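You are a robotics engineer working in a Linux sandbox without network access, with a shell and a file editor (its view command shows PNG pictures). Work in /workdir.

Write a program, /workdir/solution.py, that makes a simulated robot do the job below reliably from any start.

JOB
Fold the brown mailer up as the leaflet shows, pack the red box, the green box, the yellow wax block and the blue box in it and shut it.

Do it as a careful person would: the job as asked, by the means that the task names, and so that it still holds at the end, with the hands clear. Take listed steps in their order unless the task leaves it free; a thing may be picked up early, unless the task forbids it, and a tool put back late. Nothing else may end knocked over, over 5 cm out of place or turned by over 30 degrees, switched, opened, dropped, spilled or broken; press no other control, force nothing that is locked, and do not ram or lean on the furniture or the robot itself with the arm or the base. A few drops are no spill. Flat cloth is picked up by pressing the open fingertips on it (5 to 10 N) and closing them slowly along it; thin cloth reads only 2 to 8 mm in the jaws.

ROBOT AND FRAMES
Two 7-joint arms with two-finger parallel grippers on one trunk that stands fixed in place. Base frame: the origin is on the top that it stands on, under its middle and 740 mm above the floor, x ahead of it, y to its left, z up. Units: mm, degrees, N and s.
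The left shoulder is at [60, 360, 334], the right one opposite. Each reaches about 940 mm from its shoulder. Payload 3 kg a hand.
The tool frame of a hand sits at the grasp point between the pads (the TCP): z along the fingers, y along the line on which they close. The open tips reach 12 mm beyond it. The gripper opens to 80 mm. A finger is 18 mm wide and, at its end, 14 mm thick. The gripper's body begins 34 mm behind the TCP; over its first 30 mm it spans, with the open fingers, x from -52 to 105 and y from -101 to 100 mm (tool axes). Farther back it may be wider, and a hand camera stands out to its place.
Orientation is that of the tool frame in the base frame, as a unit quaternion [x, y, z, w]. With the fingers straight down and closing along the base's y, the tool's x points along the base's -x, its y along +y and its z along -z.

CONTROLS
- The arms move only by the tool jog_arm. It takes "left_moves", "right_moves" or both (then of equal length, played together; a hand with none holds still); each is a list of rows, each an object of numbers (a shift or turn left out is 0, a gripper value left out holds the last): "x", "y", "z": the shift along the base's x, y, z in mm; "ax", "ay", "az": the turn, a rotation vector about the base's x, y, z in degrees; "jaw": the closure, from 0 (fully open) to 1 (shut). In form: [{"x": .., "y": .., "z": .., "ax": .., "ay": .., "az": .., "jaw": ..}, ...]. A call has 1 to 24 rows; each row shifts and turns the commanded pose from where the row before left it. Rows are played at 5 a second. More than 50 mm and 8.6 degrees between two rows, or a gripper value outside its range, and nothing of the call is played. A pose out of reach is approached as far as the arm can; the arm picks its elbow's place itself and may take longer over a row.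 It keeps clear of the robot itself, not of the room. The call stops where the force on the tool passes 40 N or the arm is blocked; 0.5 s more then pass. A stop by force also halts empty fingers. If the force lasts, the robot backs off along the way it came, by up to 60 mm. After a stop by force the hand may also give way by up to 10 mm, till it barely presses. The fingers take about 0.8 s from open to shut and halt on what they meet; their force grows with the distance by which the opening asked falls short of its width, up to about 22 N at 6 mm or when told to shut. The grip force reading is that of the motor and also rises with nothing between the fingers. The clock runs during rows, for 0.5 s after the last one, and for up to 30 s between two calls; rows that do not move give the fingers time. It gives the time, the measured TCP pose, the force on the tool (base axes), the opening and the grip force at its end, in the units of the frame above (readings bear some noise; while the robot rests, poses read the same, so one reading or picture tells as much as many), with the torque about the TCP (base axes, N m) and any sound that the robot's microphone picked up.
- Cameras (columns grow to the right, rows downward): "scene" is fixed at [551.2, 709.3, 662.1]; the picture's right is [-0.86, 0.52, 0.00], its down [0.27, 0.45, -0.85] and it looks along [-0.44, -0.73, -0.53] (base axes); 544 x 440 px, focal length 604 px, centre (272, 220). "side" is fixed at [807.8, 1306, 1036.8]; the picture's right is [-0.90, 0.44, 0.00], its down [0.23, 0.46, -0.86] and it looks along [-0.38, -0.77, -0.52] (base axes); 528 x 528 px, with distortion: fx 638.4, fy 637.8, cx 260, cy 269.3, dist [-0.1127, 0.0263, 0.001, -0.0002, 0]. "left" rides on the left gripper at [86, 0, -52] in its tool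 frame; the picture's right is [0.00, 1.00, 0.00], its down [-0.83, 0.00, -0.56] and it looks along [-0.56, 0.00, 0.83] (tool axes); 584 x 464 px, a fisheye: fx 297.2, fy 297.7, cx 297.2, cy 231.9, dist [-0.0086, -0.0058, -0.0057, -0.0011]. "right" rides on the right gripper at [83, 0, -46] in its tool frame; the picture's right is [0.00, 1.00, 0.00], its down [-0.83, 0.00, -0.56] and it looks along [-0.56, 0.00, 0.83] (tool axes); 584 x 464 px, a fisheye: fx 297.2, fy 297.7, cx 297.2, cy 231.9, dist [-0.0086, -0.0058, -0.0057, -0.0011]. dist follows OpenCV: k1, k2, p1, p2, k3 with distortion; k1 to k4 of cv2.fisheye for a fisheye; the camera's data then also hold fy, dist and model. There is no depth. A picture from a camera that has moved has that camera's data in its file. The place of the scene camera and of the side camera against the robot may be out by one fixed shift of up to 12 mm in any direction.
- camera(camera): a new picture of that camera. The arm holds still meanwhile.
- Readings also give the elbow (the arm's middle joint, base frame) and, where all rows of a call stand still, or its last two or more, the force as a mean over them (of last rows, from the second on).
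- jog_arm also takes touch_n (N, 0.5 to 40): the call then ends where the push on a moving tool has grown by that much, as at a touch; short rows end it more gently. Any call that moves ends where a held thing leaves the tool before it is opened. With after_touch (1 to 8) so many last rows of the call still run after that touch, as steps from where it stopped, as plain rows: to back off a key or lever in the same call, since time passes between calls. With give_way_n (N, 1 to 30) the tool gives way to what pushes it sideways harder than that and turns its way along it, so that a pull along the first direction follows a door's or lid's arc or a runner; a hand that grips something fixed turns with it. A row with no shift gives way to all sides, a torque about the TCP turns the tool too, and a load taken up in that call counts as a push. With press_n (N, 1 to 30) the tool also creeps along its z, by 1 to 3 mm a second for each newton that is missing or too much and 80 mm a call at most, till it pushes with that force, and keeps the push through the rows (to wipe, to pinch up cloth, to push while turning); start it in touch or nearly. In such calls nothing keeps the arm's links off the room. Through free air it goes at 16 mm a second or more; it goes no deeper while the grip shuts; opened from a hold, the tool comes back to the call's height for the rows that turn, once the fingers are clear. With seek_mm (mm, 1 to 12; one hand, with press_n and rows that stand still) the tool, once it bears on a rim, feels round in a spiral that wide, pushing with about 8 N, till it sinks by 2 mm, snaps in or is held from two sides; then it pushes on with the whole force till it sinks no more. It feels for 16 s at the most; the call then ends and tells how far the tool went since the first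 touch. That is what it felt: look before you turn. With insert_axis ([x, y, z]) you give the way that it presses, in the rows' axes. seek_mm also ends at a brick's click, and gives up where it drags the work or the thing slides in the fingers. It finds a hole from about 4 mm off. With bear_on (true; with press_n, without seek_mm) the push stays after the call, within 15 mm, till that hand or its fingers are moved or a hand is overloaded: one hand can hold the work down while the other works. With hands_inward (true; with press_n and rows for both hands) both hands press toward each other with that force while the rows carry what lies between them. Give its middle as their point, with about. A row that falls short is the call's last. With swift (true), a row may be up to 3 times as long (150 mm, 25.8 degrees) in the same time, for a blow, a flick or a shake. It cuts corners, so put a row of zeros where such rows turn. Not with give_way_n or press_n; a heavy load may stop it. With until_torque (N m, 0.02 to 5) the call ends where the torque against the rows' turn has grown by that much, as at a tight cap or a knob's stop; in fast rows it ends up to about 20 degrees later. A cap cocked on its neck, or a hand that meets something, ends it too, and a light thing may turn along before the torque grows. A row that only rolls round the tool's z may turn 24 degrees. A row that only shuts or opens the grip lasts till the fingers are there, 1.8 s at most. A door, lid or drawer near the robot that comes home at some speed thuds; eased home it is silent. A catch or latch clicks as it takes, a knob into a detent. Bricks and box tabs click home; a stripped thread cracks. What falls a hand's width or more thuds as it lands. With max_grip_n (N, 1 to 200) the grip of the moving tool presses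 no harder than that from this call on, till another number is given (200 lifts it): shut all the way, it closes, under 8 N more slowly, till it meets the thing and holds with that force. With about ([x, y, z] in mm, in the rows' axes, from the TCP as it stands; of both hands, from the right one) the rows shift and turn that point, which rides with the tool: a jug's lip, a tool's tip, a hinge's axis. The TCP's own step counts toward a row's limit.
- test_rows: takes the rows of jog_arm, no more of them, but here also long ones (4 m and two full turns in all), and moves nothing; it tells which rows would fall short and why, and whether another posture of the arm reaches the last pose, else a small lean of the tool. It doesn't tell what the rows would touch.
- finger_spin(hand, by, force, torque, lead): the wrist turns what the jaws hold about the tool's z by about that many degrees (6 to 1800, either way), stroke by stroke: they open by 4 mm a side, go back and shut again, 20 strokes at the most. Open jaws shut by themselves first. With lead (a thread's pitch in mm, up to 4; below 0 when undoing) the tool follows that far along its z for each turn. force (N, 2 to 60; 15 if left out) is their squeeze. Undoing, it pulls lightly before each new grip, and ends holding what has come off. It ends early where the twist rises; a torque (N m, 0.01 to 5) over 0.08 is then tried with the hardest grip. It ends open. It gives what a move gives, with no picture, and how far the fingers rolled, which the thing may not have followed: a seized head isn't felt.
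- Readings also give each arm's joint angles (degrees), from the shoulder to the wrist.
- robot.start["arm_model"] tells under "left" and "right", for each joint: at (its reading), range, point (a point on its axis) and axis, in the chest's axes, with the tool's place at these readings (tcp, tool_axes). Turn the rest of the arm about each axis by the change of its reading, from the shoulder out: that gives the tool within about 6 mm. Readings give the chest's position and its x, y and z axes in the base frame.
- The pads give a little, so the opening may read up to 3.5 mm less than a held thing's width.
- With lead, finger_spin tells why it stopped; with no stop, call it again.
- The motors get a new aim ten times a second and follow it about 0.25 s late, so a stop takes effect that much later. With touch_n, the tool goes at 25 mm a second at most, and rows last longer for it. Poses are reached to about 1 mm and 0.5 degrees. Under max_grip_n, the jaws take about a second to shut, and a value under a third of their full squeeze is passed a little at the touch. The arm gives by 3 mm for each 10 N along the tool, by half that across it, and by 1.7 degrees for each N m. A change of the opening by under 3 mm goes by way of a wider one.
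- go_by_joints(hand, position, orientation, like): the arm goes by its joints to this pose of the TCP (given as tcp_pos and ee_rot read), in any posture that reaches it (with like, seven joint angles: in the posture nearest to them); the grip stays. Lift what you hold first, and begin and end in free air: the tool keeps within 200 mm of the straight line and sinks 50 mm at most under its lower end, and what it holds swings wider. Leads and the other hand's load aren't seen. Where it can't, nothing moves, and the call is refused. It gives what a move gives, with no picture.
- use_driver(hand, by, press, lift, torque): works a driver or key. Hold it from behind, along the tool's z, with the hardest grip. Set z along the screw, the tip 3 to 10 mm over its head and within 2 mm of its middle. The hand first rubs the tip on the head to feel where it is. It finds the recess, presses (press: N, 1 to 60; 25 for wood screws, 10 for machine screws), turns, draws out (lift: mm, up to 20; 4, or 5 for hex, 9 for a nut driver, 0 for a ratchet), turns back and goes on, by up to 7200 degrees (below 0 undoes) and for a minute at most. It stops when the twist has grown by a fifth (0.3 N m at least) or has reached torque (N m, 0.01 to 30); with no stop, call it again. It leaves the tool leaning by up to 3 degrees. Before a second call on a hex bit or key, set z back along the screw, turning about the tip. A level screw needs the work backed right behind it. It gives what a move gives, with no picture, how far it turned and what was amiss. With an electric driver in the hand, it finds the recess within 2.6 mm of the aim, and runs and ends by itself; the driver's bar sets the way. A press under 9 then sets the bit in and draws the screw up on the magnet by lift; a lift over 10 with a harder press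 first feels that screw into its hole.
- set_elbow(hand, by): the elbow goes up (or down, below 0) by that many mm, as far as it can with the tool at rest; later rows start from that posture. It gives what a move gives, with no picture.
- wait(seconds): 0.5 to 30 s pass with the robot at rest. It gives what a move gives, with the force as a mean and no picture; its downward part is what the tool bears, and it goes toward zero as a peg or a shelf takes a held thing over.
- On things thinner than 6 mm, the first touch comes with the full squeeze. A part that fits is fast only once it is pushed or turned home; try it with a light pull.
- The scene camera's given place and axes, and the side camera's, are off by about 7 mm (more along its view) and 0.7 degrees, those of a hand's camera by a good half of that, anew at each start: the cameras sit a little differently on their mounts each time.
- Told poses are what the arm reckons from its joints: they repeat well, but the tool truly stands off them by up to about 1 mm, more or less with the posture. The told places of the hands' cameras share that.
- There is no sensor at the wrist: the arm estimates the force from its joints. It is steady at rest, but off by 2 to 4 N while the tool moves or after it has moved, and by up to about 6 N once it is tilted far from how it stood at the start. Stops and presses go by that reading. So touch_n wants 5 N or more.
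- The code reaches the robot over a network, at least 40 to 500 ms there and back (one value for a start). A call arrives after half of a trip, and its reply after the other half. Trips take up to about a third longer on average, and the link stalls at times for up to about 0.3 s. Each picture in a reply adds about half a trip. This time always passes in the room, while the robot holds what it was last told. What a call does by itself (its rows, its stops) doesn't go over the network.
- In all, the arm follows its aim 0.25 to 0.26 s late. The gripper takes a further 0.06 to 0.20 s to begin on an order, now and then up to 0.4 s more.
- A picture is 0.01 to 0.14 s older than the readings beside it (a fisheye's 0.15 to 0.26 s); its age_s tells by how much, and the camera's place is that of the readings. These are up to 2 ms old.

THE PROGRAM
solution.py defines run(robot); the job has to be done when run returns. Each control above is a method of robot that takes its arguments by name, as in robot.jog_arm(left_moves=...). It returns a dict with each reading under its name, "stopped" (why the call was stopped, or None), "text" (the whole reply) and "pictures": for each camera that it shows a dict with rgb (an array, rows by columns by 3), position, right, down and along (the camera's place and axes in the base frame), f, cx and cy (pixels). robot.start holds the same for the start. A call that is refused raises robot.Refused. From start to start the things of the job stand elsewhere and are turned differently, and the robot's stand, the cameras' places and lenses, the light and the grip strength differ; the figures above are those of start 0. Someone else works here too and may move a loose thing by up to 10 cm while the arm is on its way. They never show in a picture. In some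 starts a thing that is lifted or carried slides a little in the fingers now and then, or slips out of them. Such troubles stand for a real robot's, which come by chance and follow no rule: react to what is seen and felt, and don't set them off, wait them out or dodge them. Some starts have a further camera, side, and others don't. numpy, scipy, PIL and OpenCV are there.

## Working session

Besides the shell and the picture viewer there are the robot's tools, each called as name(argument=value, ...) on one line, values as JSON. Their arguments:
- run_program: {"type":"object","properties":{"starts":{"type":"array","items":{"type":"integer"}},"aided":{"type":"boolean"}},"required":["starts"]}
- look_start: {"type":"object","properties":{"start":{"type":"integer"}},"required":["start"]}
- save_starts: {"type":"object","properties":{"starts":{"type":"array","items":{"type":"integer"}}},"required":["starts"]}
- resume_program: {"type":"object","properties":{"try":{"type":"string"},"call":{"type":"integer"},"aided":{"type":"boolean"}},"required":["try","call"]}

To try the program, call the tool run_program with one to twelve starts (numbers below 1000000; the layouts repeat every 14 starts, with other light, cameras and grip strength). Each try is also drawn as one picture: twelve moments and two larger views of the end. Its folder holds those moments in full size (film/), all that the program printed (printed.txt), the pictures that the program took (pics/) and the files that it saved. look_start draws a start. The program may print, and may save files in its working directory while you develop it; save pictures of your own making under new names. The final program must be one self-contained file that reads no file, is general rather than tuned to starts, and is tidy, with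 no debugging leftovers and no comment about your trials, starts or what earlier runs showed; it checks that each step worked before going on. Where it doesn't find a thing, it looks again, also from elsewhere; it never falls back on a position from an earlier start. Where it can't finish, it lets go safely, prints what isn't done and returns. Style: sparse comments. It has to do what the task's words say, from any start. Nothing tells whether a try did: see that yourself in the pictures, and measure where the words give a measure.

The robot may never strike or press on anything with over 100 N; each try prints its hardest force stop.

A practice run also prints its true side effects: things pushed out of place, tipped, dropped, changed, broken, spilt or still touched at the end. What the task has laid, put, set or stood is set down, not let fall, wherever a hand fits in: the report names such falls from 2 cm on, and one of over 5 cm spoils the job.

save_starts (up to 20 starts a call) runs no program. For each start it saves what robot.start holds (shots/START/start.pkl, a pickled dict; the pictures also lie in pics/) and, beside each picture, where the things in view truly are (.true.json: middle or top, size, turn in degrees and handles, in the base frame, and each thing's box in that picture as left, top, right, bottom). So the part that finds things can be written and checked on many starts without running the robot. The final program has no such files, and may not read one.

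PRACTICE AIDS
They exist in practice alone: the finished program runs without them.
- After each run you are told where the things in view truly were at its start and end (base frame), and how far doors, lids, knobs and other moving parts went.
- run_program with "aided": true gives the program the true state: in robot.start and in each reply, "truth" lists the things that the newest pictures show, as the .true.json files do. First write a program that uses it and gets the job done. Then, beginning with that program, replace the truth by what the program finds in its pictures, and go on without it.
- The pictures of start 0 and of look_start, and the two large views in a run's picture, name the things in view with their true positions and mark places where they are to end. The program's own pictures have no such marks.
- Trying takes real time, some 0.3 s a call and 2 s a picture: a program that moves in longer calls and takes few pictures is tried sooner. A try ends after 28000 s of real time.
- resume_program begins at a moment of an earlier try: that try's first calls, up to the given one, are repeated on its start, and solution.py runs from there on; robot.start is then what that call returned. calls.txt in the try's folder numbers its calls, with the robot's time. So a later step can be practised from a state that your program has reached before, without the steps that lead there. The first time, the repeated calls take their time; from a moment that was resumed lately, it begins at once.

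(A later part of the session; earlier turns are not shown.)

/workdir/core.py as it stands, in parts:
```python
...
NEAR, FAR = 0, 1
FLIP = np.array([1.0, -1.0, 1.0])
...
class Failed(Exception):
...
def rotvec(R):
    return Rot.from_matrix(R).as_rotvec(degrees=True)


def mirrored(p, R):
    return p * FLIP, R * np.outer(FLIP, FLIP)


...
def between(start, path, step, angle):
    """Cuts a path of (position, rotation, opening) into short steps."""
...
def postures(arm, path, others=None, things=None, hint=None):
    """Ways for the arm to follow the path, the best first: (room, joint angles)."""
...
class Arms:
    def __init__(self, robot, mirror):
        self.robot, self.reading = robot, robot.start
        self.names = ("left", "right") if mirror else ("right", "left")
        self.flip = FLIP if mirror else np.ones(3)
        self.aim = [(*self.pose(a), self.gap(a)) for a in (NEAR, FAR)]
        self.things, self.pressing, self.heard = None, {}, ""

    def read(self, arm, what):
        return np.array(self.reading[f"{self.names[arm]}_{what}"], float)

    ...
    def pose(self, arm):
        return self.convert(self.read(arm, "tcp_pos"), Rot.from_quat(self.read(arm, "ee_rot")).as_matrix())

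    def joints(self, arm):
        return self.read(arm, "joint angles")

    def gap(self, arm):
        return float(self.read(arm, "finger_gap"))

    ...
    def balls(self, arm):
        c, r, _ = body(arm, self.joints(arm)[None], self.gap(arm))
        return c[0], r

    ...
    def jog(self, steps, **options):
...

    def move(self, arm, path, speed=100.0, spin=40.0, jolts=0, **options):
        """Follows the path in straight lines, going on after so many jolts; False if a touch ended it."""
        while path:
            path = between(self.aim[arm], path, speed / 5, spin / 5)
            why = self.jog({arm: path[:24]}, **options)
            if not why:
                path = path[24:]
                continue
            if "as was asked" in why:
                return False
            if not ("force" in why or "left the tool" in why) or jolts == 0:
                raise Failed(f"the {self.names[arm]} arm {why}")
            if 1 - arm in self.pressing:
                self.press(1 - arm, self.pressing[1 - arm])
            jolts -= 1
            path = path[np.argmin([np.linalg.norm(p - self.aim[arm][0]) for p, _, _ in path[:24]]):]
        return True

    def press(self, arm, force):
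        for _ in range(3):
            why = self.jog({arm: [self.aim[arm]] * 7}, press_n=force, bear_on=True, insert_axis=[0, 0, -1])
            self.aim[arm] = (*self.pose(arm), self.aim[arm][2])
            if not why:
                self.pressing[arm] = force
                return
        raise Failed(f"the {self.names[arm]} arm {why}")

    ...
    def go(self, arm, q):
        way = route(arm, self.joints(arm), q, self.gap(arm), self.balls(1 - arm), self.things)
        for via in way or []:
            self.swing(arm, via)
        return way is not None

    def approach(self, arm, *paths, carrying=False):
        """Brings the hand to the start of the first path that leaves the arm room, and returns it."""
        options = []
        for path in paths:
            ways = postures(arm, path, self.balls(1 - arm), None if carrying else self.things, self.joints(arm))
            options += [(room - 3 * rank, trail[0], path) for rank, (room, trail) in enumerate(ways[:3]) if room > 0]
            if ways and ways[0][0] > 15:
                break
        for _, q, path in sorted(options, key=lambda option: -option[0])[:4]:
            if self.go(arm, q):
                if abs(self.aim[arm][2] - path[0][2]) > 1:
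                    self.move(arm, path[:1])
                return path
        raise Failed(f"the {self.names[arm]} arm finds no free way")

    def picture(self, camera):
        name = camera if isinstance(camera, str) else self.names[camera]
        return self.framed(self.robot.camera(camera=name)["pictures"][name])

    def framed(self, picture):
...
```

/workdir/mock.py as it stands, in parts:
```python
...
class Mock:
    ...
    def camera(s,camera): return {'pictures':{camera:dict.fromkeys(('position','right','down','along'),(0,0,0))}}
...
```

```bash
cd /workdir; cp job.py job_old2.py; cp core.py core_old2.py; cp dev.py dev_old2.py; python3 - <<'E'
s=open('core.py').read()
s=s.replace('''    def __init__(self, robot, mirror):
        self.robot, self.reading = robot, robot.start
        self.names = ("left", "right") if mirror else ("right", "left")
        self.flip = FLIP if mirror else np.ones(3)
        self.aim = [(*self.pose(a), self.gap(a)) for a in (NEAR, FAR)]
        self.things, self.pressing, self.heard = None, {}, ""
''','''    def __init__(self, robot):
        self.robot, self.reading = robot, robot.start
        self.names, self.flip = ("right", "left"), np.ones(3)
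        self.aim = [(*self.pose(a), self.gap(a)) for a in (NEAR, FAR)]
        self.things, self.pressing, self.heard = None, {}, ""

    def mirror(self):
        self.names, self.flip = self.names[::-1], self.flip * FLIP
        self.aim = [(*mirrored(p, R), g) for p, R, g in self.aim[::-1]]
''')
a=s.index('    def move(self, arm, path');b=s.index('    def press(')
s=s[:a]+'''    def move(self, arm, path, speed=100.0, spin=40.0, jolts=1, undo=True, **options):
        """Follows the path, going on after so many jolts and else back again; False if a touch ended it."""
        path, done = [self.aim[arm]] + between(self.aim[arm], path, speed / 5, spin / 5), 1
        while done < len(path):
            steps = between(self.aim[arm], path[done:done + 1], max(speed / 5, 1.5) + 0.1, 8)[:-1][:20]
            rows = path[done:done + 24 - len(steps)]
            why = self.jog({arm: steps + rows}, **options)
            if not why:
                done += len(rows)
                continue
            if "as was asked" in why:
                return False
            here, axes, _ = self.aim[arm]
            done += np.argmin([np.linalg.norm(p - here) + np.linalg.norm(rotvec(R @ axes.T)) for p, R, _ in rows])
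            if not ("force" in why or "left the tool" in why) or jolts == 0:
                if undo:
                    self.move(arm, path[done - 1::-1], 200, undo=False)
                raise Failed(f"the {self.names[arm]} arm {why}")
            if 1 - arm in self.pressing:
                self.press(1 - arm, self.pressing[1 - arm])
            jolts -= 1
        return True

'''+s[b:]
a=s.index('    def approach(self, arm')
s=s[:a]+'''    def approach(self, arm, *paths, carrying=False):
        """Brings the hand to the start of the first path that leaves the arm room, and returns its index."""
        options = []
        for k, path in enumerate(paths):
            ways = postures(arm, path, self.balls(1 - arm), None if carrying else self.things, self.joints(arm))
            options += [(room - 3 * rank, trail[0], k) for rank, (room, trail) in enumerate(ways[:3]) if room > 0]
            if ways and ways[0][0] > 15:
                break
        for _, q, k in sorted(options, key=lambda option: -option[0])[:4]:
            if np.abs(q - self.joints(arm)).max() < 0.5 or self.go(arm, q):
                if abs(self.aim[arm][2] - paths[k][0][2]) > 1:
                    self.move(arm, paths[k][:1])
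                return k
        raise Failed(f"the {self.names[arm]} arm finds no free way")

    def picture(self, arm):
        picture = self.robot.camera(camera=self.names[arm])["pictures"][self.names[arm]]
        return {**picture, **{k: np.array(picture[k]) * self.flip for k in ("position", "right", "down", "along")}}
'''
open('core.py','w').write(s)
E
grep -a -h "blocked\|fell short\|out of reach" runs/*/printed.txt | cut -c1-220 | sort | uniq -c | sort -rn | head -12; cat runs/049_start0/printed.txt | cut -c1-170 | head -70
```

```text
      5 FAILED the left arm fell short
      4     raise Failed(f"the {self.names[arm]} arm {why or 'fell short'}")
      1 core.Failed: the right arm stopped in row 2 (left hand): the arm was blocked (hand on something outside); the commanded pose is now the measured one
      1 FAILED the right arm stopped in row 3 (right hand): the arm was blocked (forearm on something outside); the commanded pose is now the measured one
      1 FAILED the right arm fell short
      1   ! ['stopped in row 2 (left hand): the arm was blocked (hand on something outside)']
      1   ! ['stopped in row 1 (left hand): the arm was blocked (hand on something outside)']
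      1   ! ["right hand out of reach, approached as far as the arm can: row 1 (row 1: the arm would meet the robot's body; short by 2.0 mm and 6.0 degrees)"]
      1   ! ["right hand out of reach, approached as far as the arm can: row 1 (row 1: the arm would meet the robot's body; short by 2.0 mm and 4.0 degrees)"]
      1   ! 8 jog_arm ["left hand out of reach, approached as far as the arm can: row 1 (row 1: the arm would meet the robot's body; short by 29.0 mm and 0.0 degrees)"]
      1   ! 49 jog_arm ['left hand out of reach, approached as far as the arm can: row 2 (row 2: the arm would meet the other arm; short by 12.0 mm and 0.0 degrees)']
      1   ! 42 jog_arm ['right hand out of reach, approached as far as the arm can: row 3 (row 3: the arm would meet the other arm; short by 6.0 mm and 0.0 degrees)']
#1 start [ 142. -195.   87.]  
#11  [ 220. -172.   88.]  
#17  [ 239. -165.   89.]  
#27 edge N t 47.0 [  -0.5 -136.4    8.4] err [0. 0. 0.] F [1.8 1.1 0.7] q [ 26  22   1 157 -19   1  47] gap 70.0
#31 lifted [ 236. -167.   88.]  front=46
#31  N t 55.0 [   3.4 -117.8   51.9] err [ 3.7 -0.8  1.8] F [11.2 -3.8  3.5] q [ 19  10  10 163 -14   6  44] gap 69.2
#33 rest [ 236. -167.   88.]  front=22
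#38 bent [ 235. -168.   87.]  front=145 fe+=-25 fe-=-24
#38  N t 79.7 [-53.9 -36.2  38.9] err [2.1 0.4 2.7] F [6.6 3.2 8.4] q [  0  11  25 163  16  35  12] gap 69.6
#38  F t 79.7 [80.6 10.8 16.4] err [-2.2 -1.4  0. ] F [-4.6  3.2 19.6] q [ 65  28   1 137 -49  15 -68] gap 80.0
#42 rest [ 235. -167.   88.]  front=87 fe+=-11 fe-=-8
#50 steered [ 226. -130.  222.]  front=90 fe+=-11 fe-=-8
#63 edge N t 123.4 [-25.2 318.    7.7] err [0. 0. 0.] F [ 2.2 -0.6  0.6] q [  2  23   0 153   2   4  48] gap 40.0
#69 lifted [ 225. -130.  222.]  front=83 back=26 lid=28 tuck=6 fe+=-11 fe-=-8
#69  N t 140.5 [-25.8 232.2 183.9] err [ 1.3 -1.3 -0.5] F [ 1.3 -0.8 -2.6] q [  8 -15   0 159  16  45  44] gap 40.0
#71 rest [ 225. -130.  222.]  front=83 back=7 fe+=-11 fe-=-8
#76 up [ 225. -131.  222.]  front=83 back=84 lid=26 tuck=2 fe+=-11 fe-=-8
#80 bent [ 224. -130.  222.]  front=83 back=137 lid=-29 fe+=-11 be+=-5 fe-=-8 be-=-5
#80  N t 182.6 [-25.8  45.9  40.3] err [ 4.1 -3.4  3.5] F [ 6.1 -7.8 11.4] q [ 11  23   8 152  63  59   7] gap 40.0
#80  F t 182.6 [-16.  -39.4  16.4] err [-0.9 -0.1  0. ] F [-1.1  3.6 16.6] q [ 65  29  -1 139 -63   3  78] gap 79.8
#83 rest [ 224. -130.  222.]  front=83 back=76 lid=-11 fe+=-11 fe-=-8
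#90 steered [ 246. -125.  190.]  front=90 back=72 lid=-12 fe+=-11 fe-=-8
station 1 (np.float64(16.64958847899382), array([ 300., -175.,  100.])) 7
#94 steered [ 301. -175.  100.]  front=90 back=71 lid=-12 fe+=-11 fe-=-8
#97 released [ 301. -175.  100.]  front=87 back=71 lid=-12 fe+=-11 fe-=-8
#103 steered [ 299. -175.  100.]  front=90 back=70 lid=-12 fe+=-11 fe-=-8
#107 bent [ 300. -175.  100.]  front=90 back=69 fe+=146 fe-=-8
#107  F t 239.2 [110.8 -25.9  41.9] err [ 0.4  0.2 -0.1] F [-0.7  0.8  0.9] q [  59   24    0  138    0   18 -110] gap 59.6
#109 rest [ 299. -175.  100.]  front=90 fe+=85 fe-=-8
  !posture off 110 [  74.   10.   -3.  153.   93.   20. -185.] [69.7, 9.8, 1.9, 153.0, 93.4, 19.4, -185.6]
  ! 112 jog_arm ['the left forearm leant on something, up to 6 N']
#114 bent [ 299. -175.  100.]  front=90 back=70 fe+=85 be+=139 fe-=-8
#114  F t 257.2 [106.8  31.5  41.9] err [-0.1  0.2  0. ] F [-0.2  1.   1.6] q [  88   24  -16  140   53   14 -147] gap 60.0
#116 rest [ 299. -175.  100.]  front=90 fe+=85 be+=81 fe-=-8
station 1 (np.float64(14.66155824473745), array([ 285., -190.,  106.])) 13
#120 steered [ 284. -190.  106.]  front=90 back=69 fe+=85 be+=81 fe-=-8
  !posture off 121 [  56.    5.    1.  164.   -1.   11. -196.] [48.3, 5.1, 8.5, 164.1, -4.2, 10.9, -193.2]
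#126 edge F t 276.8 [245.7 -33.8  12.5] err [0. 0. 0.] F [0.7 0.6 1.8] q [  55   20    0  160  -11    0 -188] gap 0.0
#132 lifted [ 285. -190.  106.]  front=90 back=69 fe+=85 be+=81 fe-=-8
#132  F t 298.3 [ 96.6 -34.  142.6] err [0.7 1.3 0.8] F [0.1 0.7 1.2] q [  49   11   14  137   -5   33 -188] gap 0.0
#134 rest [ 285. -190.  106.]  front=90 back=69 fe+=85 be+=81 fe-=-8
station -1 (np.float64(11.326321788781215), array([ 270., -105.,  136.])) 135
#139 steered [ 269. -104.  136.]  front=90 back=68 lid=-14 fe+=85 be+=81 fe-=-8
#142 released [ 269. -105.  136.]  front=87 back=68 lid=-14 fe+=85 fe-=-8
  !posture off 144 [ 59.   5.   1. 152.  -0.  22.  17.] [51.4, 5.4, 9.1, 152.4, -1.9, 22.2, 18.1]
#148 steered [ 269. -105.  136.]  front=90 back=68 lid=-14 fe+=85 be+=81 fe-=-8
#152 bent [ 269. -104.  136.]  front=90 back=69 fe+=85 be+=81 fe-=144
#152  N t 339.3 [-111.5  -24.9   42.3] err [-0.3 -0.9  0.3] F [0.5 0.2 0.1] q [  17   14   10  160  -21    7 -178] gap 59.7
#154 rest [ 269. -105.  136.]  front=90 fe+=85 be+=81 fe-=84
#160 bent [ 268. -105.  136.]  front=89 back=72 fe+=85 fe-=84 be-=140
#160  N t 357.9 [-107.2   30.6   41.7] err [ 0.1  0.1 -0.2] F [2.  1.5 0.9] q [ -32   17   48  165  -34   13 -177] gap 60.3
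#162 rest [ 269. -105.  136.]  front=90 fe+=85 be+=80 fe-=84 be-=81
station -1 (np.float64(13.454572158502756), array([ 270., -120.,  130.])) 87
  !posture off 163 [ -85.    7.  104.  150.  -24.   26. -187.] [-80.2, 9.8, 99.3, 149.7, -29.1, 27.6, -183.4]
#167 steered [ 269. -119.  130.]  front=90 back=70 fe+=85 be+=80 fe-=84 be-=81
#173 edge N t 384.7 [-244.9  -33.4    7.1] err [0. 0. 0.] F [0.9 0.5 0.2] q [ 14  24  -2 152   6   4  56] gap 0.0
#179 lifted [ 268. -118.  130.]  front=90 fe+=85 be+=80 fe-=90 be-=90 outer-=90 rim-=12 inner-=7
#179  N t 406.4 [-96.1 -34.4 135.4] err [ 0.4 -0.  -0.2] F [ 2.1  0.4 -0.7] q [ 27  -9   6 165   4  24  80] gap 0.0
#181 rest [ 268. -118.  130.]  front=90 fe+=85 be+=80 fe-=86 be-=81 outer-=48 rim-=6
station -1 (np.float64(10.057951863782264), array([ 285., -120.,  130.])) 158
#186 steered [ 284. -119.  130.]  front=89 back=69 fe+=85 be+=80 fe-=86 outer-=48
#190 up [ 283. -119.  130.]  front=90 fe+=85 be+=80 fe-=90 be-=98 outer-=90 rim-=45 inner-=13
#190  N t 427.6 [-99.6  -3.7 107.4] err [ 0.2  0.5 -0.4] F [ 4.1 -1.8  2.1] q [  24   -2    7  160   -3   34 -187] gap 47.4
#193 free [ 283. -118.  130.]  front=90 back=69 lid=-14 fe+=85 fe-=90 be-=97 outer-=90 rim-=45 inner-=12
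  !posture off 195 [105.  -4. -21. 149.  23.  29.  15.] [99.4, -4.3, -15.2, 148.7, 23.9, 29.0, 13.8]
#198 prop [ 282. -118.  129.]  front=90 lid=-12 be+=80 fe-=90 be-=90 outer-=90 rim-=46 inner-=11
#200 (60, 14)[3.3 0.4 3. ]47.7 [ 281. -116.  129.]  front=90 back=85 be+=80 fe-=90 be-=90 outer-=90 rim-=64 inner-=11
#202 (76, 15)[ 4.  -1.3  6.3]47.1 [ 281. -116.  129.] z2 tilt1 front=89 back=85 lid=-11 be+=80 fe-=90 outer-=90 rim-=80 inner-=9
#204 (88, 22)[ 0.1  0.6 19.9]46.8 [ 278. -117.  128.] z5 tilt8 front=88 back=84 lid=-15 be+=80 fe-=89 outer-=86 rim-=90 inner-=9
#206 (90, 35)[ 2.3 -0.8 27.2]43.5 [ 279. -117.  127.] z6 tilt11 front=88 back=85 lid=-22 be+=80 wing+=-5 fe-=89 outer-=87 rim-=90 inner-=16
```

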